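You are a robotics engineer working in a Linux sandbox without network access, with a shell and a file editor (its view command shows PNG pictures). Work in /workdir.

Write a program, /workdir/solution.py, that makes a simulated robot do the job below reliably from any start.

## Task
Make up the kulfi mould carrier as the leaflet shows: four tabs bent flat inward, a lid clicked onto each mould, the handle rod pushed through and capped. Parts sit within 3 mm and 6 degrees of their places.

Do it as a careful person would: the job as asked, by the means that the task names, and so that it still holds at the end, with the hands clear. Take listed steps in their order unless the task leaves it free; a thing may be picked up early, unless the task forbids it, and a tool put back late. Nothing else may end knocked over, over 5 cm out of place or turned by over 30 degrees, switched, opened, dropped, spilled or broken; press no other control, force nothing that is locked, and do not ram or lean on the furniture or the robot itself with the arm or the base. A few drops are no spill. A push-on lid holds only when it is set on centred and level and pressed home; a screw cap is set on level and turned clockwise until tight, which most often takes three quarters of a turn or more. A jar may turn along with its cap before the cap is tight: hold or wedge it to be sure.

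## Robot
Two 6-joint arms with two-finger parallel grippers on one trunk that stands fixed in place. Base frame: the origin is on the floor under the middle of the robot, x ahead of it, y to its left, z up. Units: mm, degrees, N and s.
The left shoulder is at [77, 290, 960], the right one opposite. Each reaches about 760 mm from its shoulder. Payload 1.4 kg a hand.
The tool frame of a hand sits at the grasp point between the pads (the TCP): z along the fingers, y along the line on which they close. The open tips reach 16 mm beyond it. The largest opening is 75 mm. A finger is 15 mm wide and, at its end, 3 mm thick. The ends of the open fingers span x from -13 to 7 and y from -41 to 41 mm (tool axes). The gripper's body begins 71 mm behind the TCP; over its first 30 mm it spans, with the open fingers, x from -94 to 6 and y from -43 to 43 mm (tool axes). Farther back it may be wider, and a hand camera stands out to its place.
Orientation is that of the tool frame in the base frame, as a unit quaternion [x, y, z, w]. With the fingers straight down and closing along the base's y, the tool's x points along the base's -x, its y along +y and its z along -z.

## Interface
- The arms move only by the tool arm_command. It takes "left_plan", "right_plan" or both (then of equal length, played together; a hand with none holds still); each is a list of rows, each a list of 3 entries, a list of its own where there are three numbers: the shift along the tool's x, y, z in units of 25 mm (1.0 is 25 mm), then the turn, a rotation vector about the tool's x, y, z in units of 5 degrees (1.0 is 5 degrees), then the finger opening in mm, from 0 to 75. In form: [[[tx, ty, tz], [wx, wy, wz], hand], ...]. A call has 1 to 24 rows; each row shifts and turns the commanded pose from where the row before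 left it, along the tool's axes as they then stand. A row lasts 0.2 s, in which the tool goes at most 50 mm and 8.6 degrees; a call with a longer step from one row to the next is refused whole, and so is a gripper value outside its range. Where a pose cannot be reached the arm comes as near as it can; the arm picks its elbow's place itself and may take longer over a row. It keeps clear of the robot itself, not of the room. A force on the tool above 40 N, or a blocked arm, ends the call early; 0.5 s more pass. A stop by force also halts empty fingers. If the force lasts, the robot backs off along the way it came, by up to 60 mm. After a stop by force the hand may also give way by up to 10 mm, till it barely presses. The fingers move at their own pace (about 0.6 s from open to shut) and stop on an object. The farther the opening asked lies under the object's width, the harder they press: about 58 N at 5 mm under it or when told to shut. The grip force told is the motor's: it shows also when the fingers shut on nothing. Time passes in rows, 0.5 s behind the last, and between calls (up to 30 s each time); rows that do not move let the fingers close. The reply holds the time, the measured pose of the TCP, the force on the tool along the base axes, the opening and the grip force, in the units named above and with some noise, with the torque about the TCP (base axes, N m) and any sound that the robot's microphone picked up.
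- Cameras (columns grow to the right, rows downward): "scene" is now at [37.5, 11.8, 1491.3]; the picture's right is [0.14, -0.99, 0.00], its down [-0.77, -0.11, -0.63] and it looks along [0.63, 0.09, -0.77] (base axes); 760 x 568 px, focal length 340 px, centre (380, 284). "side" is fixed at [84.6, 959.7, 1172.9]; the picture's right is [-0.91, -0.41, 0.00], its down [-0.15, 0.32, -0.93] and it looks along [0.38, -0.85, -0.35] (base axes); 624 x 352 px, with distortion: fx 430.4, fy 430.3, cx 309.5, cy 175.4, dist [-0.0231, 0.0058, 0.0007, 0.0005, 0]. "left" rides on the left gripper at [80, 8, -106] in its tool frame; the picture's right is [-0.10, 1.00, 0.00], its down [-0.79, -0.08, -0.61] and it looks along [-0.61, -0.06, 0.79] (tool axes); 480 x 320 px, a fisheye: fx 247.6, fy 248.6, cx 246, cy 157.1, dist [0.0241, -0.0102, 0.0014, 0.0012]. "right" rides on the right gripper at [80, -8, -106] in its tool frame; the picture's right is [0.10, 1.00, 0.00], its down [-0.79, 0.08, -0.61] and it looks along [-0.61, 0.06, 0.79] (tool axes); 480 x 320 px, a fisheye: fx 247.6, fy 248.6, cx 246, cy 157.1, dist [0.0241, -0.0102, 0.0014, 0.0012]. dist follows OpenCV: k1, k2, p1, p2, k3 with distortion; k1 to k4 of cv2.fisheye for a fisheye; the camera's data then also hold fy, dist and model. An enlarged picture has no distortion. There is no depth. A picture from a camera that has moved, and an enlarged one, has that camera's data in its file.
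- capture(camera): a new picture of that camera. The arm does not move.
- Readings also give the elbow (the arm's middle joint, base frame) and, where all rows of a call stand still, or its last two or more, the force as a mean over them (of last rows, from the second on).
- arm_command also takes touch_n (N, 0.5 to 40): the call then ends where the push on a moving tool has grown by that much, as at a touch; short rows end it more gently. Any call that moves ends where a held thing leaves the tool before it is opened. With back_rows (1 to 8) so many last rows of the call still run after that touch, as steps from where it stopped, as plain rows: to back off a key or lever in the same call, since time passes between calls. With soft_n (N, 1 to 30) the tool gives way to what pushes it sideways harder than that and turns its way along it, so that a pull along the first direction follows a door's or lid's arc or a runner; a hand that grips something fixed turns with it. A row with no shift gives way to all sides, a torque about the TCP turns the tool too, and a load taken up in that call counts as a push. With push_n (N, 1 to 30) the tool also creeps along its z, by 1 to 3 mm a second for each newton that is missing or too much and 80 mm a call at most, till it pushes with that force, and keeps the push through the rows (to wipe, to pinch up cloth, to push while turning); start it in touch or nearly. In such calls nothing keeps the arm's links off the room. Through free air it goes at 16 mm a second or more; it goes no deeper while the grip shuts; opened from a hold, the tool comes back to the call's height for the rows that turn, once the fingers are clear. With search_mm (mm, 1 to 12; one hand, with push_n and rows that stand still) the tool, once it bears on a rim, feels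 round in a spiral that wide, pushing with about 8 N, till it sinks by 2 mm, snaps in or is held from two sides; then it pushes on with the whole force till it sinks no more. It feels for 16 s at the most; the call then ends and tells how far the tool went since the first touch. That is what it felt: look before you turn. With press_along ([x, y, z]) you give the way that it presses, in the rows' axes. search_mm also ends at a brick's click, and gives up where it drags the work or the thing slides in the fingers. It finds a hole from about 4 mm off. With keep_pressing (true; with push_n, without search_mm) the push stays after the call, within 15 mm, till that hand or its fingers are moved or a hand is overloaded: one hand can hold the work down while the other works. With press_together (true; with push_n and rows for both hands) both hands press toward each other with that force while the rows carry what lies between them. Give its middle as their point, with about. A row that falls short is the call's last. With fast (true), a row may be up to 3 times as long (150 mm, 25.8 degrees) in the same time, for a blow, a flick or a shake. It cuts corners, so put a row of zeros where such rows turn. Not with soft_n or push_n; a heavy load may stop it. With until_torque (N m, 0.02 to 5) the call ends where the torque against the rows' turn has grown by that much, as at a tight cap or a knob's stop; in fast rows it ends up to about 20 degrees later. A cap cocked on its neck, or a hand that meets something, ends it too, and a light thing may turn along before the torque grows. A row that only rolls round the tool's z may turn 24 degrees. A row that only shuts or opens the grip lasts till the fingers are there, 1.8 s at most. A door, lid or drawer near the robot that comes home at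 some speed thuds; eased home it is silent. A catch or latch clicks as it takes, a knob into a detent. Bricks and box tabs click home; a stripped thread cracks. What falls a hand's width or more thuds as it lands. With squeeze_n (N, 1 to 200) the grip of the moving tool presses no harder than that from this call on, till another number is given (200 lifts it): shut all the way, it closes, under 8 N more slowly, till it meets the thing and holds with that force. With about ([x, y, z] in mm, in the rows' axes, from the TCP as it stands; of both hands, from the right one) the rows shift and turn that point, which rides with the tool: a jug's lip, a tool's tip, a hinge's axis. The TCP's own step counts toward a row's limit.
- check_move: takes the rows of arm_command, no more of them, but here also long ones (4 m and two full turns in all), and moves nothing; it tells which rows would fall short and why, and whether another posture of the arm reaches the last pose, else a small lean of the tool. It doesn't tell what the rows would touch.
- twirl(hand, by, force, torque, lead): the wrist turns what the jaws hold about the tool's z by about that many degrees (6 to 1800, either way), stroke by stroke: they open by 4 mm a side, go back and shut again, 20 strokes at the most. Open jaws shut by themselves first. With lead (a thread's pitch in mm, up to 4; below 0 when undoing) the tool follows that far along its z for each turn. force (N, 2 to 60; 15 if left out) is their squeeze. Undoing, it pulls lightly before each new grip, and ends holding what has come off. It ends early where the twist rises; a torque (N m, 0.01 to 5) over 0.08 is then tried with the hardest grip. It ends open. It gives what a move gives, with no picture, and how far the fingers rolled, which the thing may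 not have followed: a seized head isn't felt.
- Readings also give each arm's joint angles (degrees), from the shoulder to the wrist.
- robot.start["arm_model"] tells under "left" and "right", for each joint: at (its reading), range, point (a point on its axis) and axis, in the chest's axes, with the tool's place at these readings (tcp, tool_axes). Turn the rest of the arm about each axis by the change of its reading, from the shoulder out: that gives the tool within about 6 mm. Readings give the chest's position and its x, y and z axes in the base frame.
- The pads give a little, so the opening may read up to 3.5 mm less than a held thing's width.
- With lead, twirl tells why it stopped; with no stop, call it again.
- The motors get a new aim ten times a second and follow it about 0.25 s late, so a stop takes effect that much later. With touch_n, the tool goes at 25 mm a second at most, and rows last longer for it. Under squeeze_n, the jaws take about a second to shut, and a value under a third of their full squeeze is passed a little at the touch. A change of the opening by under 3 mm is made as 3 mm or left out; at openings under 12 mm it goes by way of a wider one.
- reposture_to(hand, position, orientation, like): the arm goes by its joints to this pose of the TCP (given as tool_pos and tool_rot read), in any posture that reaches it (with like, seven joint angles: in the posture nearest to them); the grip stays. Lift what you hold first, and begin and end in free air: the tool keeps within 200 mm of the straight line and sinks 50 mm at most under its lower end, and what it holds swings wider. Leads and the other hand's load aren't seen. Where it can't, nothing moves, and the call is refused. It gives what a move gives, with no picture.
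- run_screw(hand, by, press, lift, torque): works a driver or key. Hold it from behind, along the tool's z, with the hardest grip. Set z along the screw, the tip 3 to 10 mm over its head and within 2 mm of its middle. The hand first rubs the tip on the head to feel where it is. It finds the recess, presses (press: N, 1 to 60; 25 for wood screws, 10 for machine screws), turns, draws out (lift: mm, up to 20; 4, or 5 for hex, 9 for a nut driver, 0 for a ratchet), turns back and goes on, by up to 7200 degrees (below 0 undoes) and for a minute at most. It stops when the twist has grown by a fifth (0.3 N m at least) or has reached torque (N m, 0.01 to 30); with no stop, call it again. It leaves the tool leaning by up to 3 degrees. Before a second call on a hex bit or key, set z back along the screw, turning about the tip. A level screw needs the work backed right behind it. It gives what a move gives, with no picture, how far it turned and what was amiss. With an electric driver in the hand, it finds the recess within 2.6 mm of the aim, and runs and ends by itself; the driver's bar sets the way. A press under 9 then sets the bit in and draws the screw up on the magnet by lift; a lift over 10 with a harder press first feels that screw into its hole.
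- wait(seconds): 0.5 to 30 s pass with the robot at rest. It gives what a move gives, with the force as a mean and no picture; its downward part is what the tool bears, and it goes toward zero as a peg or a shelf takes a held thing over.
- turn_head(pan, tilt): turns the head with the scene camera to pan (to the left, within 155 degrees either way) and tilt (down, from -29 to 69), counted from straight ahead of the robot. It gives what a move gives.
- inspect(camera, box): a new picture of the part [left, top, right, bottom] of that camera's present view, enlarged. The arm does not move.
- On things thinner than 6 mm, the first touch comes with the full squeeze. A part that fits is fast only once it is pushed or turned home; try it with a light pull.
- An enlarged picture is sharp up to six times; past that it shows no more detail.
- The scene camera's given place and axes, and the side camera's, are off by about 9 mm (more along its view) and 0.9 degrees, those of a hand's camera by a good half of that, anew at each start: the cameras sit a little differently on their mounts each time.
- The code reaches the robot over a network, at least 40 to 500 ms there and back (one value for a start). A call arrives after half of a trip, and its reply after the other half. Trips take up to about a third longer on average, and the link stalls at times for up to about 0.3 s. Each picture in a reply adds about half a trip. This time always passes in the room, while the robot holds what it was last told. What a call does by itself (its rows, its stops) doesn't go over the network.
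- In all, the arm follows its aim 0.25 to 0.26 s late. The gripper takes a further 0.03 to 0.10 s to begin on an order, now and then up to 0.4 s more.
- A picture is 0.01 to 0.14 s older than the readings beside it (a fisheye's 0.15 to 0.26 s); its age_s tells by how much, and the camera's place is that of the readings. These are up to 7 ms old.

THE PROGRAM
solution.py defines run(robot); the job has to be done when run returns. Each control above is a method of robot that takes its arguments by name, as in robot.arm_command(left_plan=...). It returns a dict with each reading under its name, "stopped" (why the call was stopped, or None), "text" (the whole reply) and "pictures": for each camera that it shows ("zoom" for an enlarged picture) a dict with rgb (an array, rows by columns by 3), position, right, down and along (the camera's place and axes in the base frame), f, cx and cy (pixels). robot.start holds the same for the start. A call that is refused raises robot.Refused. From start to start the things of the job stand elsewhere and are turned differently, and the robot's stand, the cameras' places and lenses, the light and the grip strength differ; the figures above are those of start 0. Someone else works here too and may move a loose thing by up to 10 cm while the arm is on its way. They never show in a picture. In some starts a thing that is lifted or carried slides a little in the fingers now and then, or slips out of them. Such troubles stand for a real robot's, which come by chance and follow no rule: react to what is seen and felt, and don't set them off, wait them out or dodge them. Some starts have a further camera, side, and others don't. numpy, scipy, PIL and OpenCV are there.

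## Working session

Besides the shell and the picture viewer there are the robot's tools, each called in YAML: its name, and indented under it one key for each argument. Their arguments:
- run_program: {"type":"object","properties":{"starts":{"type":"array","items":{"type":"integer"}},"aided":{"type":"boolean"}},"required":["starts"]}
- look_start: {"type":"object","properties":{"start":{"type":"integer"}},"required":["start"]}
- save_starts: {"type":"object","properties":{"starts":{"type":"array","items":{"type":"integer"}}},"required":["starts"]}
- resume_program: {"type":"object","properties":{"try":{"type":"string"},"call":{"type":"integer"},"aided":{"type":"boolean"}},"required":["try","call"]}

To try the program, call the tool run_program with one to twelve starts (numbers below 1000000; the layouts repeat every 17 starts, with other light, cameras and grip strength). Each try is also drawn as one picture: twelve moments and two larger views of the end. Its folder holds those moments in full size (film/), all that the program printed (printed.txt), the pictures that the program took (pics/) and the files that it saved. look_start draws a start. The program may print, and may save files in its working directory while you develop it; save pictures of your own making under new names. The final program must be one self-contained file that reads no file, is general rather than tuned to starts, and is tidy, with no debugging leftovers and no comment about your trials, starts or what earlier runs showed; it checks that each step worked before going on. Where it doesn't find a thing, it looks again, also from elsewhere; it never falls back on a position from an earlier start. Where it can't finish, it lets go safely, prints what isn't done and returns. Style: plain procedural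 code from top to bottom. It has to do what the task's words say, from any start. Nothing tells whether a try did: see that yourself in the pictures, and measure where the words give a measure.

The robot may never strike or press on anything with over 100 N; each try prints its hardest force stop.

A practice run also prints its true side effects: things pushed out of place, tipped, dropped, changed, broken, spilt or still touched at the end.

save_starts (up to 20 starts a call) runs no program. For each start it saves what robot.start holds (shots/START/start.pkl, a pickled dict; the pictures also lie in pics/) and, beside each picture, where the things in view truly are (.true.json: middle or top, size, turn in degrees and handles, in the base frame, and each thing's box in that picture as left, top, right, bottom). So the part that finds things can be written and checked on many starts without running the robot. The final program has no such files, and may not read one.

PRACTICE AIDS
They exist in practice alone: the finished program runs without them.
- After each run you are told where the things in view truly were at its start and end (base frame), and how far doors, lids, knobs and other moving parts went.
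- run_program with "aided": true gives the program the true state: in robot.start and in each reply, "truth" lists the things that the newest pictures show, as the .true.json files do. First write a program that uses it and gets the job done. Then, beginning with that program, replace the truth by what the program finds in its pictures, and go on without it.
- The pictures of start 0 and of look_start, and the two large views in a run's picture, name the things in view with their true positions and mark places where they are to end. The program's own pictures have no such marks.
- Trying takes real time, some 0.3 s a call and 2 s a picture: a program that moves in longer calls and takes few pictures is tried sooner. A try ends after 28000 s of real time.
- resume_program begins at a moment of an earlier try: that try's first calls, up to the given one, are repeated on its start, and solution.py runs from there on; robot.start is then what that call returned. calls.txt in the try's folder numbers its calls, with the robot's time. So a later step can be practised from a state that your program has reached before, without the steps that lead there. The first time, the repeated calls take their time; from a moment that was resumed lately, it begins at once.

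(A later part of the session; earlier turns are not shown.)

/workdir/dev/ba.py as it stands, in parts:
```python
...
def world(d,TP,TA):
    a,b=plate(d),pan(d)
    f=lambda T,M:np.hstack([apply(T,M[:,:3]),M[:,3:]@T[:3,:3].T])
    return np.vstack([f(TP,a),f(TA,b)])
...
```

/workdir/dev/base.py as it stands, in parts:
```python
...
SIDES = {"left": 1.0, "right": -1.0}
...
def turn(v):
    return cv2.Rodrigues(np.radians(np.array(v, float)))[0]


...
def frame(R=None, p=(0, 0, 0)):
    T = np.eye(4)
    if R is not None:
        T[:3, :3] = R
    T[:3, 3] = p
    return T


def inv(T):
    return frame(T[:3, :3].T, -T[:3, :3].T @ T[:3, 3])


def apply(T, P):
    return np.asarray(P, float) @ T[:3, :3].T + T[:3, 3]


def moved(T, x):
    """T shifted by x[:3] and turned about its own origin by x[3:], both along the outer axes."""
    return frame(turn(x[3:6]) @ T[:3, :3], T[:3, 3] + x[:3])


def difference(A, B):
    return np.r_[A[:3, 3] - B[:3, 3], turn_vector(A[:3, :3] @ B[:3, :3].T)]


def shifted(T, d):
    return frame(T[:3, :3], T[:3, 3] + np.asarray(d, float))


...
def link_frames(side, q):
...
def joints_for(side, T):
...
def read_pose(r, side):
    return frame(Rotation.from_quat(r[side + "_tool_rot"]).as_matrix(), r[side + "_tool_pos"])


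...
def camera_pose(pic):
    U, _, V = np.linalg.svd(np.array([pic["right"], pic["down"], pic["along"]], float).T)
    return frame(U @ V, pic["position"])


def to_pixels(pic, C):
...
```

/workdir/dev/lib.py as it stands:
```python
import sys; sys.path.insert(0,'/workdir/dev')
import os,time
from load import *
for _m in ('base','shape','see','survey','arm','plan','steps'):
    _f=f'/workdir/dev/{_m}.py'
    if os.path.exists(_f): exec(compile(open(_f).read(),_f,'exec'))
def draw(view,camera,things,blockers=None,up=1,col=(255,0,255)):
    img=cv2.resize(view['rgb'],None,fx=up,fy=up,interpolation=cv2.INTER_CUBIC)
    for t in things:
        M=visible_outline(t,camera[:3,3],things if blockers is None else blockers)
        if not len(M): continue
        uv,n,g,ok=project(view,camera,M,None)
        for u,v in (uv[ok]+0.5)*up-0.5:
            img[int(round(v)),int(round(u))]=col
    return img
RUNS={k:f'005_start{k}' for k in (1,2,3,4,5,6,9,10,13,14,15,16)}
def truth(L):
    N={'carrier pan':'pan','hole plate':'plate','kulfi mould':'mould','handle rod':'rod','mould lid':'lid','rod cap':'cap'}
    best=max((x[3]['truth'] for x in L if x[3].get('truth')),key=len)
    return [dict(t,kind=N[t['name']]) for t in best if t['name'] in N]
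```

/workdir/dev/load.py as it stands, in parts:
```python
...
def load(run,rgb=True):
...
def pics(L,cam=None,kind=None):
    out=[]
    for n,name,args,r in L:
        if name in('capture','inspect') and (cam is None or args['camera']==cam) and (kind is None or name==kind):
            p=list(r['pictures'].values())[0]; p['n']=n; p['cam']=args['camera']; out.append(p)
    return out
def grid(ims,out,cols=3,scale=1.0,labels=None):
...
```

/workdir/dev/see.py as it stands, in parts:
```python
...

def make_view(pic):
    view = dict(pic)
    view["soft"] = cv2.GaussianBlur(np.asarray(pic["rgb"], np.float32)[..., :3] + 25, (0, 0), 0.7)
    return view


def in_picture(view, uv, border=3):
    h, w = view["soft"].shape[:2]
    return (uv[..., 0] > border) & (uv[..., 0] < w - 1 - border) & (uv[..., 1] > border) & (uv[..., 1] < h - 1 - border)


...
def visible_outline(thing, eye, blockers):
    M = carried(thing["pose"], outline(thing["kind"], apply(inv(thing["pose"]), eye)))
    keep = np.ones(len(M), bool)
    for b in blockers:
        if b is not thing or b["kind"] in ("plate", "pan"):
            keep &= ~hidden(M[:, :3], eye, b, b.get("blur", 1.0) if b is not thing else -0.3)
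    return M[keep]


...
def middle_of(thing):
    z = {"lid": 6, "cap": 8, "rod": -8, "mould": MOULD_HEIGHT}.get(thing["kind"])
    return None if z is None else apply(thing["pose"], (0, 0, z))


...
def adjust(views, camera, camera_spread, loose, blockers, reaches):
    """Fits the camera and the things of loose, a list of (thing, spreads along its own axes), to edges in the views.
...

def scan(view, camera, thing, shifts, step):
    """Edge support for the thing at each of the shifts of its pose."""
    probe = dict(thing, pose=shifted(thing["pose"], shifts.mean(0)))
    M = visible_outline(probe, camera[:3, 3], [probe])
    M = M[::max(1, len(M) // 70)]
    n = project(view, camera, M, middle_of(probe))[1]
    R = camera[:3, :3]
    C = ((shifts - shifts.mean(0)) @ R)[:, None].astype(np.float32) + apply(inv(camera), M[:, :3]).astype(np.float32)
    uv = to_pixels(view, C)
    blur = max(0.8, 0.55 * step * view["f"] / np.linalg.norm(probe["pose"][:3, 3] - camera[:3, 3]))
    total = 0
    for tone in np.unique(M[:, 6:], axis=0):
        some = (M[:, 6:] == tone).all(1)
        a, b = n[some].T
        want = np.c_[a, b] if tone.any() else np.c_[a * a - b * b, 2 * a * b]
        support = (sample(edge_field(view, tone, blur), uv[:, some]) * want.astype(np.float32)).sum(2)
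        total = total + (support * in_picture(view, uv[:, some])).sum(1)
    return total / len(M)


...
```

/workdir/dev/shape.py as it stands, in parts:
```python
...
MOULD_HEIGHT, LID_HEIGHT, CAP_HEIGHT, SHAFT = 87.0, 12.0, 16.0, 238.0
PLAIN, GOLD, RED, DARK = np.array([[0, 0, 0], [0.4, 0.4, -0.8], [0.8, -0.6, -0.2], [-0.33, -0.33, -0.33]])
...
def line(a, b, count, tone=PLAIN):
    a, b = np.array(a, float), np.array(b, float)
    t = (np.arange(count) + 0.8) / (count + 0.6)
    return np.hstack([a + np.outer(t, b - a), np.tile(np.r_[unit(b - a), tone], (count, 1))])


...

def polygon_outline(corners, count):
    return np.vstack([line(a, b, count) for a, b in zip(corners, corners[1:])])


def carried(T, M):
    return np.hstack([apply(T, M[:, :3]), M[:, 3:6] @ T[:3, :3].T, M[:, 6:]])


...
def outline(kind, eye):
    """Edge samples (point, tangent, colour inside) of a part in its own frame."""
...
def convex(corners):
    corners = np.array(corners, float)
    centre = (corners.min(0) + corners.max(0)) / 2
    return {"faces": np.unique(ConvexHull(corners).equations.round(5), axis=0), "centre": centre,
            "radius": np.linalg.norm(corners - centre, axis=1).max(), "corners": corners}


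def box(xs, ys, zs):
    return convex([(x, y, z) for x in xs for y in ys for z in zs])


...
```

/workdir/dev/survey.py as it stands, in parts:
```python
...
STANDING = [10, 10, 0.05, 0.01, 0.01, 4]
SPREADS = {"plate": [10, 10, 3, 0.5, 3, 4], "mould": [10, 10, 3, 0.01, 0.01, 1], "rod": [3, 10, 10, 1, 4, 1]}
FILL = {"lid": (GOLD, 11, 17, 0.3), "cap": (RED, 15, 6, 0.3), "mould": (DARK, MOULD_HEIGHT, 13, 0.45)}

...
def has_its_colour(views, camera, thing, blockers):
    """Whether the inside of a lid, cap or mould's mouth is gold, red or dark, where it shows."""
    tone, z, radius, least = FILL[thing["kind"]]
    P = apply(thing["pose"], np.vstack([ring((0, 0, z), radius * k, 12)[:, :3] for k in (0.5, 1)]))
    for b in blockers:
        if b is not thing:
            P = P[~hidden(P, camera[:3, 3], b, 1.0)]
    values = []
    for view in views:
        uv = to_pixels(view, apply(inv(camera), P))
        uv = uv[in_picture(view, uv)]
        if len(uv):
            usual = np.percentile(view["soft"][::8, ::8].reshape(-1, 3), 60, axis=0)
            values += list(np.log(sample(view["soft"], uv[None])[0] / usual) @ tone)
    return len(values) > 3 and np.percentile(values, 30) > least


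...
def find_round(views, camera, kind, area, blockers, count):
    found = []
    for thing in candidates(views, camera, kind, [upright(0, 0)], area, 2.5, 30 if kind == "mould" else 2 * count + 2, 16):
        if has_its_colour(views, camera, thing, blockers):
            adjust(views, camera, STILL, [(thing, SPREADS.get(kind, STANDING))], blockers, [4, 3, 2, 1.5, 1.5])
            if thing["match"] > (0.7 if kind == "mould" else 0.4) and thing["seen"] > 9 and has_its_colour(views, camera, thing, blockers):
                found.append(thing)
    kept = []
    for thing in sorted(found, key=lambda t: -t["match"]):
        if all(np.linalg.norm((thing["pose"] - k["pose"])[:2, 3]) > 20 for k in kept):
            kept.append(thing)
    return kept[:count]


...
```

View /workdir/dev/a.png

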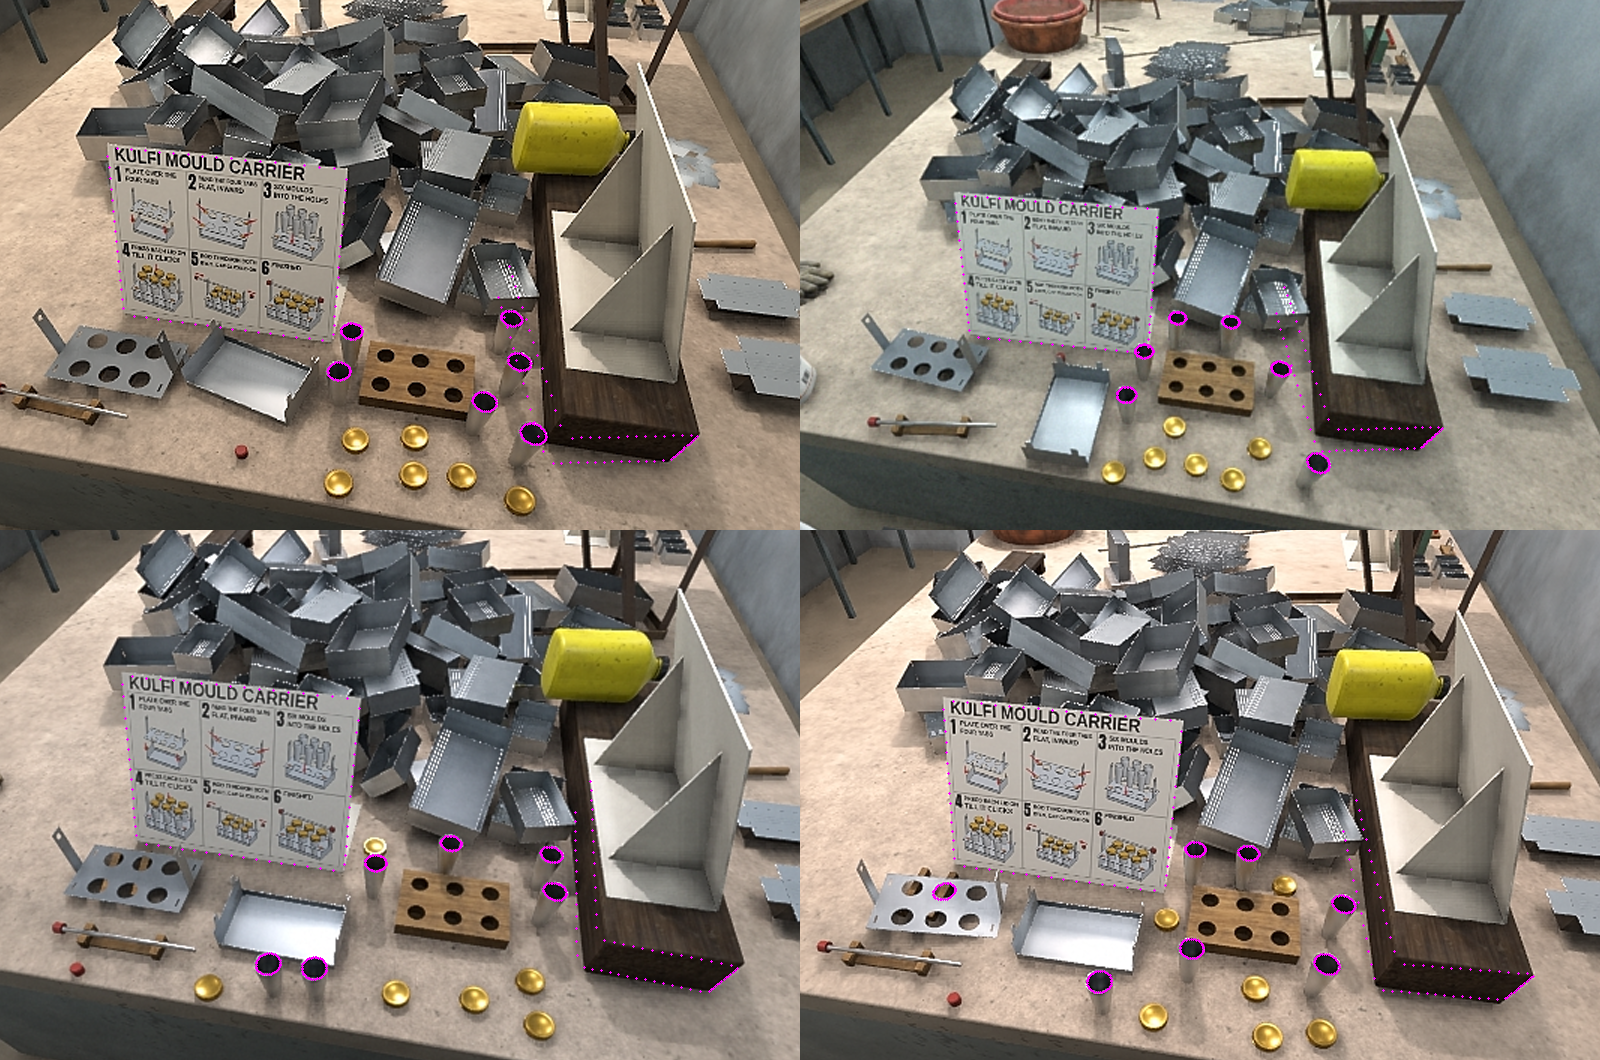

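```bash
cd /workdir/dev && python - <<'E'
s=open('shape.py').read()
s=s.replace('''def polygon_outline(corners, count):
    return np.vstack([line(a, b, count) for a, b in zip(corners, corners[1:])])''','''def polyline(corners, count, tone=PLAIN):
    return np.vstack([line(a, b, count, tone) for a, b in zip(corners, corners[1:])])''').replace('polygon_outline','polyline')
s=s.replace('polyline([(400, 100, 80), (0, 100, 80), (0, -100, 80), (0, -100, 0), (0, 100, 0), (400, 100, 0)], 14)','polyline([(90, -100, 80), (0, -100, 80), (0, -100, 0), (0, 100, 0), (150, 100, 0), (300, 100, 0)], 12, DARK)')
s+='''

FINGER_Z = (16, 8, -2, -14, -30, -48, -71)
FINGER_BACK = (-5.3, -10.9, -20.3, -31.3, -45.1, -64, -90)
FINGER_THICK = (2.85, 4.1, 6.1, 7.7, 15, 22.5, 25)
HAND_BODY = [box((-94, 6), (-45, 45), (-100, -71)), box((-75, -13), (-31, 31), (-200, -100)),
             box((-13, 75), (-12, 12), (-126, -110)), box((72, 102), (-23, 23), (-134, -100))]


def finger_solids(width):
    pieces = []
    for s in (-1, 1):
        cuts = [[(6, s * width / 2, z), (6, s * (width / 2 + t), z), (x, s * width / 2, z), (x, s * (width / 2 + 0.4 * t + 1), z)]
                for z, x, t in zip(FINGER_Z, FINGER_BACK, FINGER_THICK)]
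        pieces += [convex(sum(cuts[:4], [])), convex(sum(cuts[3:], []))]
    return pieces


def finger_outline(s, width):
    back = [(x, s * (width / 2 + y), z) for x, y, z in zip(FINGER_BACK, (0.2, 0, 0.2, 1, 1.9), FINGER_Z)]
    outer = [(6, s * (width / 2 + t), z) for t, z in zip(FINGER_THICK[:6], FINGER_Z)]
    return np.vstack([polyline(back, 6, DARK), polyline(outer, 6, DARK), line(back[0], (6, back[0][1], 16), 4, DARK)])
'''
open('shape.py','w').write(s)

s=open('see.py').read()
s=s.replace('''    M = carried(thing["pose"], outline(thing["kind"], apply(inv(thing["pose"]), eye)))
''','''    own = thing["outline"] if "outline" in thing else outline(thing["kind"], apply(inv(thing["pose"]), eye))
    M = carried(thing["pose"], own)
''')
s=s.replace('''    z = {"lid": 6, "cap": 8, "rod": -8, "mould": MOULD_HEIGHT}.get(thing["kind"])
    return None if z is None else apply(thing["pose"], (0, 0, z))''','''    middle = thing.get("middle", MIDDLES.get(thing["kind"]))
    return None if middle is None else apply(thing["pose"], middle)''')
s=s.replace('''def make_view(pic):''','''MIDDLES = {"lid": (0, 0, 6), "cap": (0, 0, 8), "rod": (0, 0, -8), "mould": (0, 0, MOULD_HEIGHT), "beam": (60, 0, 40)}


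def make_view(pic):''')
s=s.replace('''    M = visible_outline(probe, camera[:3, 3], [probe])
    M = M[::max(1, len(M) // 70)]
''','''    M = visible_outline(probe, camera[:3, 3], [probe, *blockers])
    if len(M) < 4:
        return np.zeros(len(shifts))
    M = M[::max(1, len(M) // 70)]
''').replace('def scan(view, camera, thing, shifts, step):','def scan(view, camera, thing, shifts, step, blockers=()):')
open('see.py','w').write(s)

s=open('survey.py').read()
s=s.replace('''FILL = {"lid": (GOLD, 11, 17, 0.3), "cap": (RED, 15, 6, 0.3), "mould": (DARK, MOULD_HEIGHT, 13, 0.45)}''','''FILL = {"lid": (GOLD, 9, 20, 70, 0.3), "cap": (RED, 12, 7, 40, 0.3), "mould": (DARK, MOULD_HEIGHT, 13, 25, 0.45)}''')
s=s.replace('tone, z, radius, least = FILL','tone, z, radius, share, least = FILL').replace('np.percentile(values, 30)','np.percentile(values, share)')
s=s.replace('"mould": [10, 10, 3, 0.01, 0.01, 1], "rod": [3, 10, 10, 1, 4, 1]','"rod": [0.1, 10, 10, 4, 0.2, 1]').replace('(0.7 if kind','(0.8 if kind')
open('survey.py','w').write(s)
E
cat > arm.py <<'E'


# ---------------------------------------------------------------- where a hand truly is

# An arm's errors: base (6), joint zeros (6), camera mount (6), play of the joints (6).
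ERROR_SPREAD = np.r_[12, 12, 2, 0.12, 0.12, 1, 0.6, 0.8, 1.5, 2, 1, 3, 3, 3, 5, 0.3, 0.3, 0.3, 0.04, 0.03, 0.03, 0.05, 0.15, 0.15]
PLAY = 0.13
UNMODELLED = np.diag([0.6, 0.6, 0.6, 0.12, 0.12, 0.12]) ** 2


def new_arm(side, start):
    pose = read_pose(start, side)
    errors = np.zeros(24)
    errors[18] = PLAY
    return {"side": side, "aim": pose, "read": pose, "grip": 75.0, "width": start[side + "_width"], "load": None,
            "mount": inv(pose) @ camera_pose(start["pictures"][side]), "errors": errors, "spread": np.diag(ERROR_SPREAD ** 2),
            "fix": np.eye(4), "q": joints_for(side, pose), "lag": np.zeros(6)}


def base_of(arm, errors):
    pivot = frame(None, (400, 0, 850))
    return moved(pivot, errors[:6]) @ inv(pivot)


def modelled_hand(arm, errors):
    return base_of(arm, errors) @ link_frames(arm["side"], arm["q"] + errors[6:12] - errors[18:] * arm["lag"])[-1]


def modelled_camera(arm, errors):
    return modelled_hand(arm, errors) @ moved(arm["mount"], errors[12:18])


def hand_pose(arm):
    return arm["fix"] @ modelled_hand(arm, arm["errors"])


def hand_body(arm, pose=None):
    return {"kind": "hand", "pose": hand_pose(arm) if pose is None else pose, "blur": 2.5,
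            "solids": finger_solids(arm["width"]) + HAND_BODY[:2]}


def note_joints(arm, q):
    arm["lag"] = np.clip(arm["lag"] + (q - arm["q"]) / PLAY, -1, 1)
    arm["q"] = q


def camera_slopes(arm, errors):
    camera = modelled_camera(arm, errors)
    return camera, np.array([difference(modelled_camera(arm, errors + 0.05 * e), camera) / 0.05 for e in np.eye(24)]).T


def learn(arm, camera, information):
    """Updates the arm's errors with a camera pose that was measured against the parts."""
    noise = np.linalg.inv(information + 1e-4 * np.eye(6)) + UNMODELLED
    errors, P = arm["errors"], arm["spread"]
    for _ in range(2):
        expected, H = camera_slopes(arm, errors)
        gain = P @ H.T @ np.linalg.inv(H @ P @ H.T + noise)
        errors = arm["errors"] + gain @ (difference(camera, expected) + H @ (errors - arm["errors"]))
    arm["errors"], arm["spread"] = errors, P - gain @ H @ P


def fit_mount(arm, views):
    """Finds how the camera sits on the hand from the outline of the open fingers."""
    fingers = [{"kind": "finger", "pose": np.eye(4), "outline": finger_outline(s, arm["width"]),
                "middle": (-8, s * (arm["width"] / 2 + 6), -20)} for s in (-1, 1)]
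    shifts = np.array([(x, y, 0.0) for x in range(-14, 15) for y in range(-10, 11)])
    support = sum(scan(v, arm["mount"], f, shifts, 1.5) for f in fingers for v in views)
    spread = np.diag(ERROR_SPREAD[12:18] ** 2)
    mount, information = adjust(views, shifted(arm["mount"], -shifts[support.argmax()]), 2 * spread,
                                [(f, [1e-3] * 6) for f in fingers], [], [3, 3, 2, 2, 1.5, 1, 1])
    if min(f["match"] for f in fingers) < 0.35:
        return False
    noise = np.linalg.inv(information + 1e-4 * np.eye(6)) + np.diag([0.4, 0.3, 0.6, 0.3, 0.3, 0.3]) ** 2
    gain = spread @ np.linalg.inv(spread + noise)
    arm["errors"][12:18], arm["spread"][12:18, 12:18] = gain @ difference(mount, arm["mount"]), spread - gain @ spread
    return True


def in_sight(view, camera, things):
    out = []
    for t in things:
        M = outline(t["kind"], apply(inv(t["pose"]), camera[:3, 3]))
        C = apply(inv(camera) @ t["pose"], M[:, :3])
        if (in_picture(view, to_pixels(view, C)) & (C[:, 2] > 15) & (np.linalg.norm(C, axis=1) < 520)).sum() > 8:
            out.append(t)
    return out


def rough_camera(view, camera, marks, blockers):
    """The turn and shift of a hand camera that lay the known parts best over its picture."""
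    shifts = np.array([(x, y, 0.0) for x in range(-48, 49, 3) for y in range(-48, 49, 3)])
    best = (-np.inf, camera)
    for roll in range(-8, 9, 2):
        tried = moved(camera, np.r_[0, 0, 0, 0, 0, roll])
        support = sum(scan(view, tried, t, shifts, 6, blockers) * min(len(visible_outline(t, tried[:3, 3], blockers)), 120) for t in marks)
        if support.max() > best[0]:
            best = (support.max(), shifted(tried, -shifts[support.argmax()]))
    return best[1]


def place_hand(arm, views, things, focus=()):
    """Fits the hand's camera to the known parts, and the things of focus, (thing, spreads), to the pictures."""
    note_joints(arm, joints_for(arm["side"], camera_pose(views[0]) @ inv(arm["mount"])))
    arm["fix"] = np.eye(4)
    camera, H = camera_slopes(arm, arm["errors"])
    spread = H @ arm["spread"] @ H.T + UNMODELLED
    marks = [dict(t) for t in in_sight(views[0], camera, things)
             if t["kind"] not in ("leaflet", "beam") and all(t is not f for f, _ in focus)]
    blockers = marks + [f for f, _ in focus] + [hand_body(arm)] + ([carried_thing(arm)] if arm["load"] else [])
    doubt = np.sqrt(np.trace(spread[:3, :3])) + 4 * np.sqrt(np.trace(spread[3:, 3:]))
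    reaches = [4, 3, 2, 1.5, 1]
    start = camera
    if doubt > 5 and marks:
        start, reaches = rough_camera(views[0], camera, marks, blockers[-1:]), [10, 10, 7, 5] + reaches
        blockers[-1]["pose"] = start @ inv(camera) @ blockers[-1]["pose"]
    loose = [(t, np.array([0.5, 0.5, 0.4, 0.15, 0.15, 0.15]) * (3 if t["kind"] == "rod" else 1)) for t in marks] + list(focus)
    camera, information = adjust(views, start, spread, loose, blockers, reaches)
    seen = sum(t["seen"] for t in marks)
    match = sum(t["match"] * t["seen"] for t in marks) / max(seen, 1)
    if match > 0.55 and seen > 60:
        learn(arm, camera, information)
    arm["fix"] = camera @ inv(modelled_camera(arm, arm["errors"]))
    return match, seen
E
cat > t14.py <<'E'
from lib import *
import pickle
D=pickle.load(open('world.pkl','rb'));ims=[]
for k in [int(a) for a in sys.argv[1:]] or RUNS:
    C,W,G=D[k];L=load(RUNS[k])
    for s in SIDES:
        t0=time.time()
        arm=new_arm(s,L[0][3]);P=pics(L,s,'capture');Z=pics(L,s,'inspect')
        V=[make_view(p) for p in P];z=make_view(Z[0])
        ok=fit_mount(arm,[z]+V);m=arm['errors'][12:18].copy();out=[]
        for p,v in zip(P,V):
            note_joints(arm,joints_for(s,camera_pose(v)@inv(arm['mount'])));pred=modelled_hand(arm,arm['errors'])
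            a=place_hand(arm,[v],W);d=difference(hand_pose(arm),pred);out.append('%.2f/%d %.1fmm %.2f'%(*a,np.linalg.norm(d[:3]),np.linalg.norm(d[3:])))
            ims.append(draw(v,arm['fix']@modelled_camera(arm,arm['errors']),W,W+[hand_body(arm)]))
        print(k,s[0],ok,m[:3].round(1),arm['errors'][12:15].round(1),out,'%.1fs'%(time.time()-t0))
grid(ims[:8],'a.png',4,0.8)
E
python t12.py | grep -v '^   err' | cut -c1-260; python t14.py
```

```text
1 15s tilt err [0.05 0.26] h err -3.7 [0.88 1.   0.98] {'leaflet': array([0.8]), 'beam': array([0.75]), 'mould': array([1., 1., 1., 1., 1., 1.]), 'lid': array([0.96, 0.93, 0.9 , 0.9 , 0.89, 0.84]), 'rod': array([0.78]), 'cap': array([1.])}
2 15s tilt err [-0.07  0.07] h err -2.3 [0.89 0.89 0.95] {'leaflet': array([0.8]), 'beam': array([0.7]), 'mould': array([1., 1., 1., 1., 1., 1.]), 'lid': array([0.84, 0.84, 0.84, 0.83, 0.83, 0.67]), 'rod': array([0.83]), 'cap': array([0.81])}
3 16s tilt err [0.07 0.26] h err -4.5 [0.87 1.   0.97] {'leaflet': array([0.87]), 'beam': array([0.78]), 'mould': array([1., 1., 1., 1., 1., 1.]), 'lid': array([1.  , 0.97, 0.94, 0.94, 0.9 , 0.88]), 'rod': array([0.79]), 'cap': array([1.])}
4 17s tilt err [-0.02  0.31] h err -4.3 [0.93 0.91 0.98] {'leaflet': array([0.8]), 'beam': array([0.75]), 'mould': array([1., 1., 1., 1., 1., 1.]), 'lid': array([0.98, 0.96, 0.96, 0.96, 0.94, 0.94]), 'rod': array([0.75]), 'cap': array([1.])}
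5 17s tilt err [-0.09  0.17] h err -2.7 [0.87 1.   0.96] {'leaflet': array([0.8]), 'beam': array([0.8]), 'mould': array([1., 1., 1., 1., 1., 1.]), 'lid': array([0.89, 0.88, 0.87, 0.83, 0.83, 0.8 ]), 'rod': array([0.87]), 'cap': array([1.])}
6 17s tilt err [0.   0.06] h err -1.1 [0.81 0.99 0.96] {'leaflet': array([0.78]), 'beam': array([0.8]), 'mould': array([1., 1., 1., 1., 1., 1.]), 'lid': array([0.94, 0.91, 0.91, 0.88, 0.87, 0.86]), 'rod': array([0.81]), 'cap': array([1.])}
9 16s tilt err [-0.04  0.21] h err -3.2 [0.86 0.98 0.99] {'leaflet': array([0.89]), 'beam': array([0.78]), 'mould': array([1., 1., 1., 1., 1., 1.]), 'lid': array([0.95, 0.94, 0.93, 0.92, 0.91, 0.83]), 'rod': array([0.83]), 'cap': array([1.])}
10 17s tilt err [-0.1  -0.07] h err 0.0 [0.9  0.98 0.95] {'leaflet': array([0.88]), 'beam': array([0.8]), 'mould': array([1.  , 1.  , 1.  , 1.  , 1.  , 0.97]), 'lid': array([0.99, 0.97, 0.96, 0.94, 0.94, 0.78]), 'rod': array([0.85]), 'cap': array([0.99])}
13 17s tilt err [-0.09 -0.  ] h err -0.0 [0.82 1.   0.97] {'leaflet': array([0.86]), 'beam': array([0.8]), 'mould': array([1., 1., 1., 1., 1., 1.]), 'lid': array([0.94, 0.92, 0.91, 0.9 , 0.89, 0.56]), 'rod': array([0.81]), 'cap': array([1.])}
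14 16s tilt err [-0.09 -0.1 ] h err 0.4 [0.83 0.92 0.97] {'leaflet': array([0.8]), 'beam': array([0.75]), 'mould': array([1., 1., 1., 1., 1., 1.]), 'lid': array([0.93, 0.91, 0.87, 0.86, 0.84, 0.84]), 'rod': array([0.8]), 'cap': array([1.])}
15 16s tilt err [-0.12  0.01] h err -0.8 [0.86 0.98 0.96] {'leaflet': array([0.79]), 'beam': array([0.75]), 'mould': array([1., 1., 1., 1., 1., 1.]), 'lid': array([0.97, 0.96, 0.95, 0.94, 0.93, 0.91]), 'rod': array([0.85]), 'cap': array([1.])}
16 16s tilt err [0.03 0.19] h err -3.2 [0.94 1.   0.97] {'leaflet': array([0.8]), 'beam': array([0.73]), 'mould': array([1.  , 1.  , 1.  , 1.  , 1.  , 0.97]), 'lid': array([0.96, 0.96, 0.96, 0.96, 0.94, 0.93]), 'rod': array([0.83]), 'cap': array([0.99])}
1 l True [ 4.2 -2.3  7.3] [ 4.3 -2.3  7.3] ['0.95/865 2.9mm 1.35', '0.91/456 1.2mm 0.19', '0.92/477 1.2mm 0.14', '0.91/598 0.5mm 0.45'] 2.1s
1 r True [-0.8 -1.9  2.7] [-0.5 -1.6  2.6] ['0.88/564 6.4mm 5.87', '0.91/516 1.3mm 0.30', '0.83/791 2.8mm 0.58', '0.94/493 0.7mm 0.13'] 2.1s
2 l True [-1.  -1.1 -0.4] [-0.9 -0.9 -0.4] ['0.82/941 4.4mm 1.49', '0.78/461 0.6mm 0.56', '0.86/707 0.7mm 0.24', '0.87/684 1.0mm 0.21'] 2.4s
2 r True [-0.3 -1.7 -2.3] [ 0.1 -1.3 -2.5] ['0.89/588 6.2mm 4.77', '0.86/644 3.8mm 0.45', '0.92/659 2.1mm 0.27', '0.88/513 0.9mm 0.25'] 2.3s
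3 l True [ 3.3  1.4 -7.2] [ 3.2  1.6 -7.3] ['0.89/898 20.8mm 3.30', '0.88/434 3.0mm 0.48', '0.90/808 1.5mm 0.38', '0.92/519 1.1mm 0.33'] 2.4s
3 r True [ 2.6 -6.4 -7.5] [ 3.  -6.  -7.7] ['0.89/570 19.5mm 4.50', '0.88/583 7.1mm 0.31', '0.91/627 2.8mm 0.42', '0.84/554 0.9mm 0.20'] 2.2s
4 l True [ 5.3  0.6 -4.5] [ 5.4  0.6 -4.5] ['0.84/605 8.1mm 2.02', '0.84/404 1.5mm 0.38', '0.92/453 1.2mm 0.13', '0.81/448 0.8mm 0.23'] 1.6s
4 r False [0. 0. 0.] [1.3 0.4 4.5] ['0.82/816 12.8mm 5.73', '0.87/695 4.2mm 0.58', '0.83/548 4.7mm 0.43', '0.87/659 1.9mm 0.10'] 2.2s
5 l True [ 3.1 -1.6 -9.2] [ 3.2 -1.6 -9.2] ['0.82/1030 9.1mm 3.92', '0.84/529 1.9mm 0.38', '0.89/668 1.5mm 0.16', '0.83/646 0.4mm 0.16'] 2.6s
5 r True [0.8 3.4 2.9] [1.  3.5 2.8] ['0.89/636 3.7mm 0.53', '0.91/604 3.4mm 0.54', '0.91/667 1.9mm 0.37', '0.93/517 0.9mm 0.18'] 2.4s
6 l True [ 0.1  1.4 -4.5] [ 0.4  1.4 -4.6] ['0.87/637 17.3mm 3.41', '0.90/500 3.7mm 0.26', '0.93/733 2.4mm 0.31', '0.89/464 1.0mm 0.33'] 1.9s
6 r True [-8.  -1.9  8.1] [-7.5 -1.5  7.9] ['0.85/588 15.7mm 4.03', '0.87/592 8.9mm 0.51', '0.86/588 3.5mm 0.59', '0.84/658 0.6mm 0.23'] 2.4s
9 l True [-3.2 -7.   2.9] [-2.9 -7.   2.9] ['0.86/972 10.0mm 2.32', '0.86/619 2.1mm 0.61', '0.94/657 1.5mm 0.17', '0.92/651 1.5mm 0.28'] 2.6s
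9 r True [-0.6  2.3 -8.6] [-0.2  2.8 -8.8] ['0.87/650 7.9mm 3.16', '0.92/644 4.6mm 0.52', '0.94/686 2.4mm 0.43', '0.93/586 1.2mm 0.48'] 2.4s
10 l True [7.5 2.9 1. ] [7.7 2.7 1. ] ['0.83/916 10.4mm 4.43', '0.85/467 1.4mm 0.29', '0.90/670 1.7mm 0.17', '0.86/750 0.7mm 0.38'] 2.2s
10 r True [-3.8 -1.4 -5.8] [-3.4 -1.3 -5.9] ['0.92/614 9.2mm 1.70', '0.91/546 3.0mm 0.43', '0.83/815 1.5mm 0.21', '0.93/582 1.2mm 0.52'] 2.3s
13 l True [-2.1  3.3 -4.2] [-1.7  3.  -4.2] ['0.82/902 7.0mm 3.35', '0.78/444 4.6mm 0.18', '0.84/670 2.4mm 0.18', '0.77/701 1.4mm 0.21'] 2.2s
13 r True [-1.6 -5.7  1.3] [-1.1 -5.4  1.1] ['0.83/455 5.2mm 2.41', '0.84/538 6.8mm 0.31', '0.86/763 3.2mm 0.41', '0.79/556 0.5mm 0.14'] 2.0s
14 l True [0.8 0.  9. ] [1.1 0.  9. ] ['0.89/929 6.0mm 3.36', '0.85/466 2.5mm 0.29', '0.88/565 1.1mm 0.26', '0.90/669 0.9mm 0.17'] 2.5s
14 r True [-0.3 -2.3  5.7] [ 0.1 -1.9  5.6] ['0.86/587 4.5mm 0.41', '0.84/642 3.0mm 0.38', '0.79/866 1.9mm 0.32', '0.88/489 0.8mm 0.27'] 2.5s
15 l True [ 0.  -2.5  1.4] [ 0.2 -2.6  1.3] ['0.89/993 4.8mm 2.29', '0.84/472 4.8mm 0.41', '0.92/739 1.6mm 0.19', '0.91/620 0.9mm 0.35'] 2.5s
15 r True [ 5.3  3.2 -3. ] [ 5.5  3.5 -3.1] ['0.87/543 12.1mm 6.17', '0.89/583 2.3mm 0.25', '0.90/871 1.5mm 0.37', '0.89/599 1.3mm 0.06'] 2.7s
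16 l True [-6.  -0.2  2.9] [-5.8 -0.1  2.9] ['0.91/577 14.0mm 0.81', '0.88/522 2.9mm 0.53', '0.94/552 1.3mm 0.17', '0.93/462 1.3mm 0.13'] 1.8s
16 r True [ 4.5 -3.2 -2.6] [ 4.9 -2.9 -2.7] ['0.93/778 9.8mm 3.52', '0.88/697 3.2mm 0.33', '0.93/787 2.9mm 0.55', '0.90/629 1.1mm 0.21'] 2.5s
```

```bash
cd /workdir/dev
cat > t15.py <<'E'
from lib import *
for run in ('003_start17','005_start3','005_start10'):
  L=load(run,False)
  for s in ('left',):
    aim=read_pose(L[0][3],s);q0=joints_for(s,aim)
    for n,name,args,r in L:
        if name=='arm_command' and s+'_plan' in args:
            for t,w,g in args[s+'_plan']: aim=aim@frame(turn(np.array(w)*5),np.array(t)*25)
            q=joints_for(s,aim);qr=joints_for(s,read_pose(r,s))
            if q is not None and n<70: print(n,len(args[s+'_plan']),'dq',(q-q0).round(1),'read-cmd',(qr-q).round(2),difference(read_pose(r,s),aim)[:3].round(1),np.round(r[s+'_force']))
            if q is not None: q0=q
  print()
E
python t15.py
```

```text
1 10 dq [-46.5 -11.1   9.3  -8.3   0.5 -26.3] read-cmd [-0.14  0.33 -0.39  0.17 -0.13 -0.01] [0.9 0.6 0.2] [4. 1. 2.]
2 10 dq [-47.6   3.9  -4.3   0.3  -0.5  -2.6] read-cmd [ 0.02 -0.37  0.51 -0.21  0.23 -0.17] [-1.2 -0.9 -0.4] [ 0.  1. -1.]
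14 10 dq [47.6 -3.9  4.3 -0.3  0.5  2.6] read-cmd [-0.05 -0.3   0.34  0.09 -0.23  0.08] [-1.7 -1.  -0.1] [-4.  0. -2.]
15 6 dq [ 16.7  27.7 -21.2   3.5  -0.6  -3.3] read-cmd [ 0.01  0.    0.02 -0.02  0.11  0.24] [-0.   0.1 -0.1] [-8.  1. -2.]
17 6 dq [ 17.9  14.1 -16.1   2.1   0.   17.9] read-cmd [-0.06 -0.27  0.19  0.01 -0.22 -0.17] [-0.6  0.1  1.2] [-8.  4. -3.]
19 6 dq [  0.9  -8.5  14.1 -25.6  -0.4 -19. ] read-cmd [ 0.04  0.21  0.23 -0.14  0.35  0.12] [-0.5  0.8 -2.7] [-4.  2. -1.]
21 4 dq [ -1.1 -13.1  22.  -28.8  -1.1  -0.6] read-cmd [-0.02  0.39 -0.31  0.38  0.07  0.25] [-0.1  0.2 -2. ] [-3.  1. -1.]
23 7 dq [ 13.4  23.8 -44.8  21.    2.2   2.6] read-cmd [ 0.07 -0.33  0.09  0.14  0.01  0.06] [-1.  -0.2  2.4] [-10.   9.  -4.]
25 9 dq [ 5.6  1.1  7.6 31.3 -0.7 -4.2] read-cmd [-0.45 -0.52  0.62 -0.42  0.1  -0.19] [2.  3.2 1.1] [ 7. -6.  1.]
27 12 dq [  4.8  -6.2  10.7  -4.6   0.  -55.2] read-cmd [-0.25  0.45 -0.16  0.16  0.07  0.26] [ 0.6  2.  -2.4] [-5.  4. -2.]
29 24 dq [ -9.8   1.2  -2.    0.8   0.  110.2] read-cmd [ 0.02  0.33 -0.28  0.19 -0.07 -0.17] [-0.2 -0.2 -1.1] [-7.  5. -2.]
31 12 dq [  5.    5.   -8.7   3.7   0.  -55. ] read-cmd [-0.16 -0.09  0.32 -0.16 -0.14  0.07] [-0.1  1.  -0.7] [-8.  5. -1.]
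33 11 dq [-36.7 -17.3  17.2   0.1   0.    3.3] read-cmd [-0.37  0.52 -0.89  0.49  0.   -0.25] [1.7 2.5 0.5] [ 2. -0. -0.]
35 7 dq [-18.9  18.2 -31.2   3.    0.2   1.1] read-cmd [-0.09 -0.27  0.4  -0.38 -0.08 -0.19] [0.1 0.7 0.3] [-11.  -5.  -4.]
37 5 dq [  2.5  -8.7  13.7 -25.    1.6   2. ] read-cmd [-0.01  0.59 -0.55  0.54  0.17 -0.05] [-0.4  0.5 -2.7] [9. 3. 2.]
39 19 dq [  3.    9.  -13.3  34.3  -1.8 -86.6] read-cmd [-0.21  0.41 -0.59  0.28 -0.24  0.15] [ 0.2  1.1 -0.8] [12.  3.  2.]
41 18 dq [ -8.9 -10.9  18.7  -7.8   0.   81.1] read-cmd [-0.01  0.19  0.14 -0.08 -0.06 -0.43] [-0.4  0.1 -1.8] [2. 1. 1.]
43 18 dq [ -1.9  10.2 -17.4   7.3   0.   88.1] read-cmd [-0.09  0.27 -0.22  0.1   0.04 -0.3 ] [-0.3  0.8 -1.2] [-3.  0. -0.]
45 22 dq [ 24.2 -17.8  29.6 -11.7   0.  -85.8] read-cmd [-0.15  0.39 -0.29  0.36 -0.    0.19] [-0.4  0.8 -1. ] [-7.  0. -2.]
47 6 dq [ 17.9  14.1 -16.1   2.1   0.   17.9] read-cmd [-0.11 -0.04  0.21 -0.24 -0.22  0.01] [ 0.2  0.1 -0.6] [-8.  3. -2.]
49 1 dq [0. 0. 0. 0. 0. 0.] read-cmd [-0.12  0.03 -0.1  -0.15 -0.29 -0.12] [ 1.  -0.2  0.1] [-3.  1.  0.]
50 1 dq [0. 0. 0. 0. 0. 0.] read-cmd [-0.12  0.03 -0.1  -0.15 -0.29 -0.12] [ 1.  -0.2  0.1] [-3.  1. -0.]
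51 1 dq [0. 0. 0. 0. 0. 0.] read-cmd [-0.12  0.03 -0.1  -0.15 -0.29 -0.12] [ 1.  -0.2  0.1] [-3.  0.  0.]
52 1 dq [-0.   0.3 -0.5  0.2  0.  -0. ] read-cmd [-0.11  0.1  -0.19 -0.12 -0.29  0.  ] [ 1.2 -0.4  0. ] [-2.  1.  0.]
53 1 dq [-0.   0.3 -0.5  0.2  0.  -0. ] read-cmd [-0.16  0.06 -0.13  0.11 -0.25 -0.04] [0.2 0.4 0.2] [-7.  2. -0.]
54 1 dq [-0.   0.3 -0.5  0.2  0.  -0. ] read-cmd [-0.09  0.09 -0.27  0.11 -0.22  0.03] [ 0.6 -0.2  0.5] [-3.  1. -1.]
55 1 dq [-0.   0.3 -0.5  0.2  0.  -0. ] read-cmd [-0.12  0.02 -0.28  0.16 -0.33 -0.01] [ 0.5 -0.2  1.1] [-2.  1.  0.]
56 1 dq [-0.   0.3 -0.5  0.2  0.  -0. ] read-cmd [-0.1   0.04 -0.33  0.19 -0.33  0.13] [ 0.5 -0.5  1.2] [-2.  1. -0.]
58 1 dq [ 0.  -0.3  0.5 -0.2  0.   0. ] read-cmd [-0.13  0.27 -0.71  0.34 -0.33  0.1 ] [ 1.3 -0.5  1.1] [ 1. -0.  1.]
59 1 dq [ 0.  -0.3  0.5 -0.2  0.   0. ] read-cmd [-0.14  0.52 -1.06  0.59 -0.25  0.09] [ 1.6 -0.3  0.8] [ 2. -0.  0.]
60 1 dq [ 0.  -0.3  0.5 -0.2  0.   0. ] read-cmd [-0.11  0.74 -0.7   0.51 -0.17  0.01] [ 0.2  0.2 -2.1] [ 2. -2.  0.]
61 1 dq [ 0.  -0.3  0.5 -0.2  0.   0. ] read-cmd [-0.11  0.65 -0.61  0.48 -0.28 -0.  ] [ 0.   0.  -1.8] [ 6. -1.  0.]
62 1 dq [ 0.  -0.3  0.5 -0.2  0.   0. ] read-cmd [-0.1   0.69 -0.68  0.51 -0.28 -0.1 ] [ 0.1 -0.1 -1.8] [10. -3.  0.]
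64 1 dq [-0.1 -0.1  0.2 -0.1  0.  -0.1] read-cmd [-0.04  0.65 -0.53  0.42 -0.17  0.07] [-0.2 -0.2 -2.2] [ 3. -1.  0.]
65 1 dq [-0.1 -0.1  0.2 -0.1  0.  -0.1] read-cmd [-0.07  0.9  -0.94  0.69 -0.21  0.16] [ 0.2 -0.3 -2.2] [ 2. -1. -1.]
66 1 dq [-0.1 -0.1  0.2 -0.1  0.  -0.1] read-cmd [-0.02  0.89 -0.89  0.55 -0.17  0.21] [ 0.5 -0.7 -2.4] [ 2. -1.  1.]
67 1 dq [-0.1 -0.1  0.2 -0.1  0.  -0.1] read-cmd [-0.02  0.92 -0.89  0.52 -0.17  0.32] [ 0.6 -0.8 -2.6] [ 1. -0. -1.]
68 1 dq [-0.1 -0.1  0.1 -0.1  0.  -0.1] read-cmd [-0.01  0.73 -0.52  0.3  -0.28  0.33] [ 0.  -1.  -2.8] [ 3. -1.  1.]

1 18 dq [-82.8   4.6 -10.9  -5.6   0.3 -10.8] read-cmd [ 0.04 -0.02 -0.32  0.45  0.17  0.1 ] [-0.4 -0.6  1.5] [1. 0. 0.]
8 18 dq [67.7 14.7 -6.6 -1.  -0.4 -4.3] read-cmd [ 0.12 -0.07 -0.12  0.14  0.25  0.34] [ 0.  -0.3  1. ] [-1. -1.  0.]
11 18 dq [ 31.3   0.4   2.1  -7.5   0.7 -43.7] read-cmd [-0.13 -0.03 -0.01 -0.09  0.12  0.2 ] [0.7 0.9 0.3] [ 0. -0.  1.]
13 16 dq [-32.1  -5.8   3.5 -12.   -6.7  34.3] read-cmd [ 0.02  0.42 -0.35  0.22  0.13 -0.13] [ 0.6  0.4 -1.3] [ 3. -0.  1.]
15 13 dq [10.7  3.5 -1.3 17.2  5.1 59.4] read-cmd [-0.21 -0.1   0.1  -0.1  -0.09 -0.28] [0.1 1.2 0.2] [-2.  1. -1.]
17 20 dq [-77.6 -12.8   2.4   3.3   1.2 -45.7] read-cmd [-0.02  0.4  -0.12  0.1  -0.21  0.02] [ 0.6  0.1 -1.6] [ 1. -2. -2.]

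1 18 dq [-84.7   1.8  -7.8  -6.2  -0.2 -12.8] read-cmd [ 0.1   0.01 -0.49  0.4   0.03  0.01] [0.5 0.  2.1] [0. 1. 1.]
8 18 dq [67.7 14.7 -6.6 -1.  -0.4 -4.3] read-cmd [ 0.09 -0.36 -0.07  0.27 -0.    0.09] [-0.7 -0.7  2.5] [-0.  0.  0.]
11 18 dq [ 31.3   0.4   2.1  -7.5   0.7 -43.7] read-cmd [-0.08 -0.33  0.81 -0.48  0.02  0.16] [-1.3  1.3 -1.5] [-3.  1. -1.]
13 16 dq [-32.1  -5.8   3.5 -12.   -6.7  34.3] read-cmd [ 0.23  0.48 -0.12  0.26  0.36 -0.09] [-0.5 -0.6 -3. ] [ 1.  0. -0.]
15 13 dq [10.7  3.5 -1.3 17.2  5.1 59.4] read-cmd [-0.22 -0.49  0.31 -0.34  0.11 -0.16] [0.4 1.8 1.5] [-6.  0. -2.]
17 20 dq [-77.6 -12.8   2.4   3.3   1.2 -45.7] read-cmd [ 0.04  0.3  -0.07 -0.12  0.17  0.04] [ 0.1  1.  -1.3] [0. 4. 2.]
```

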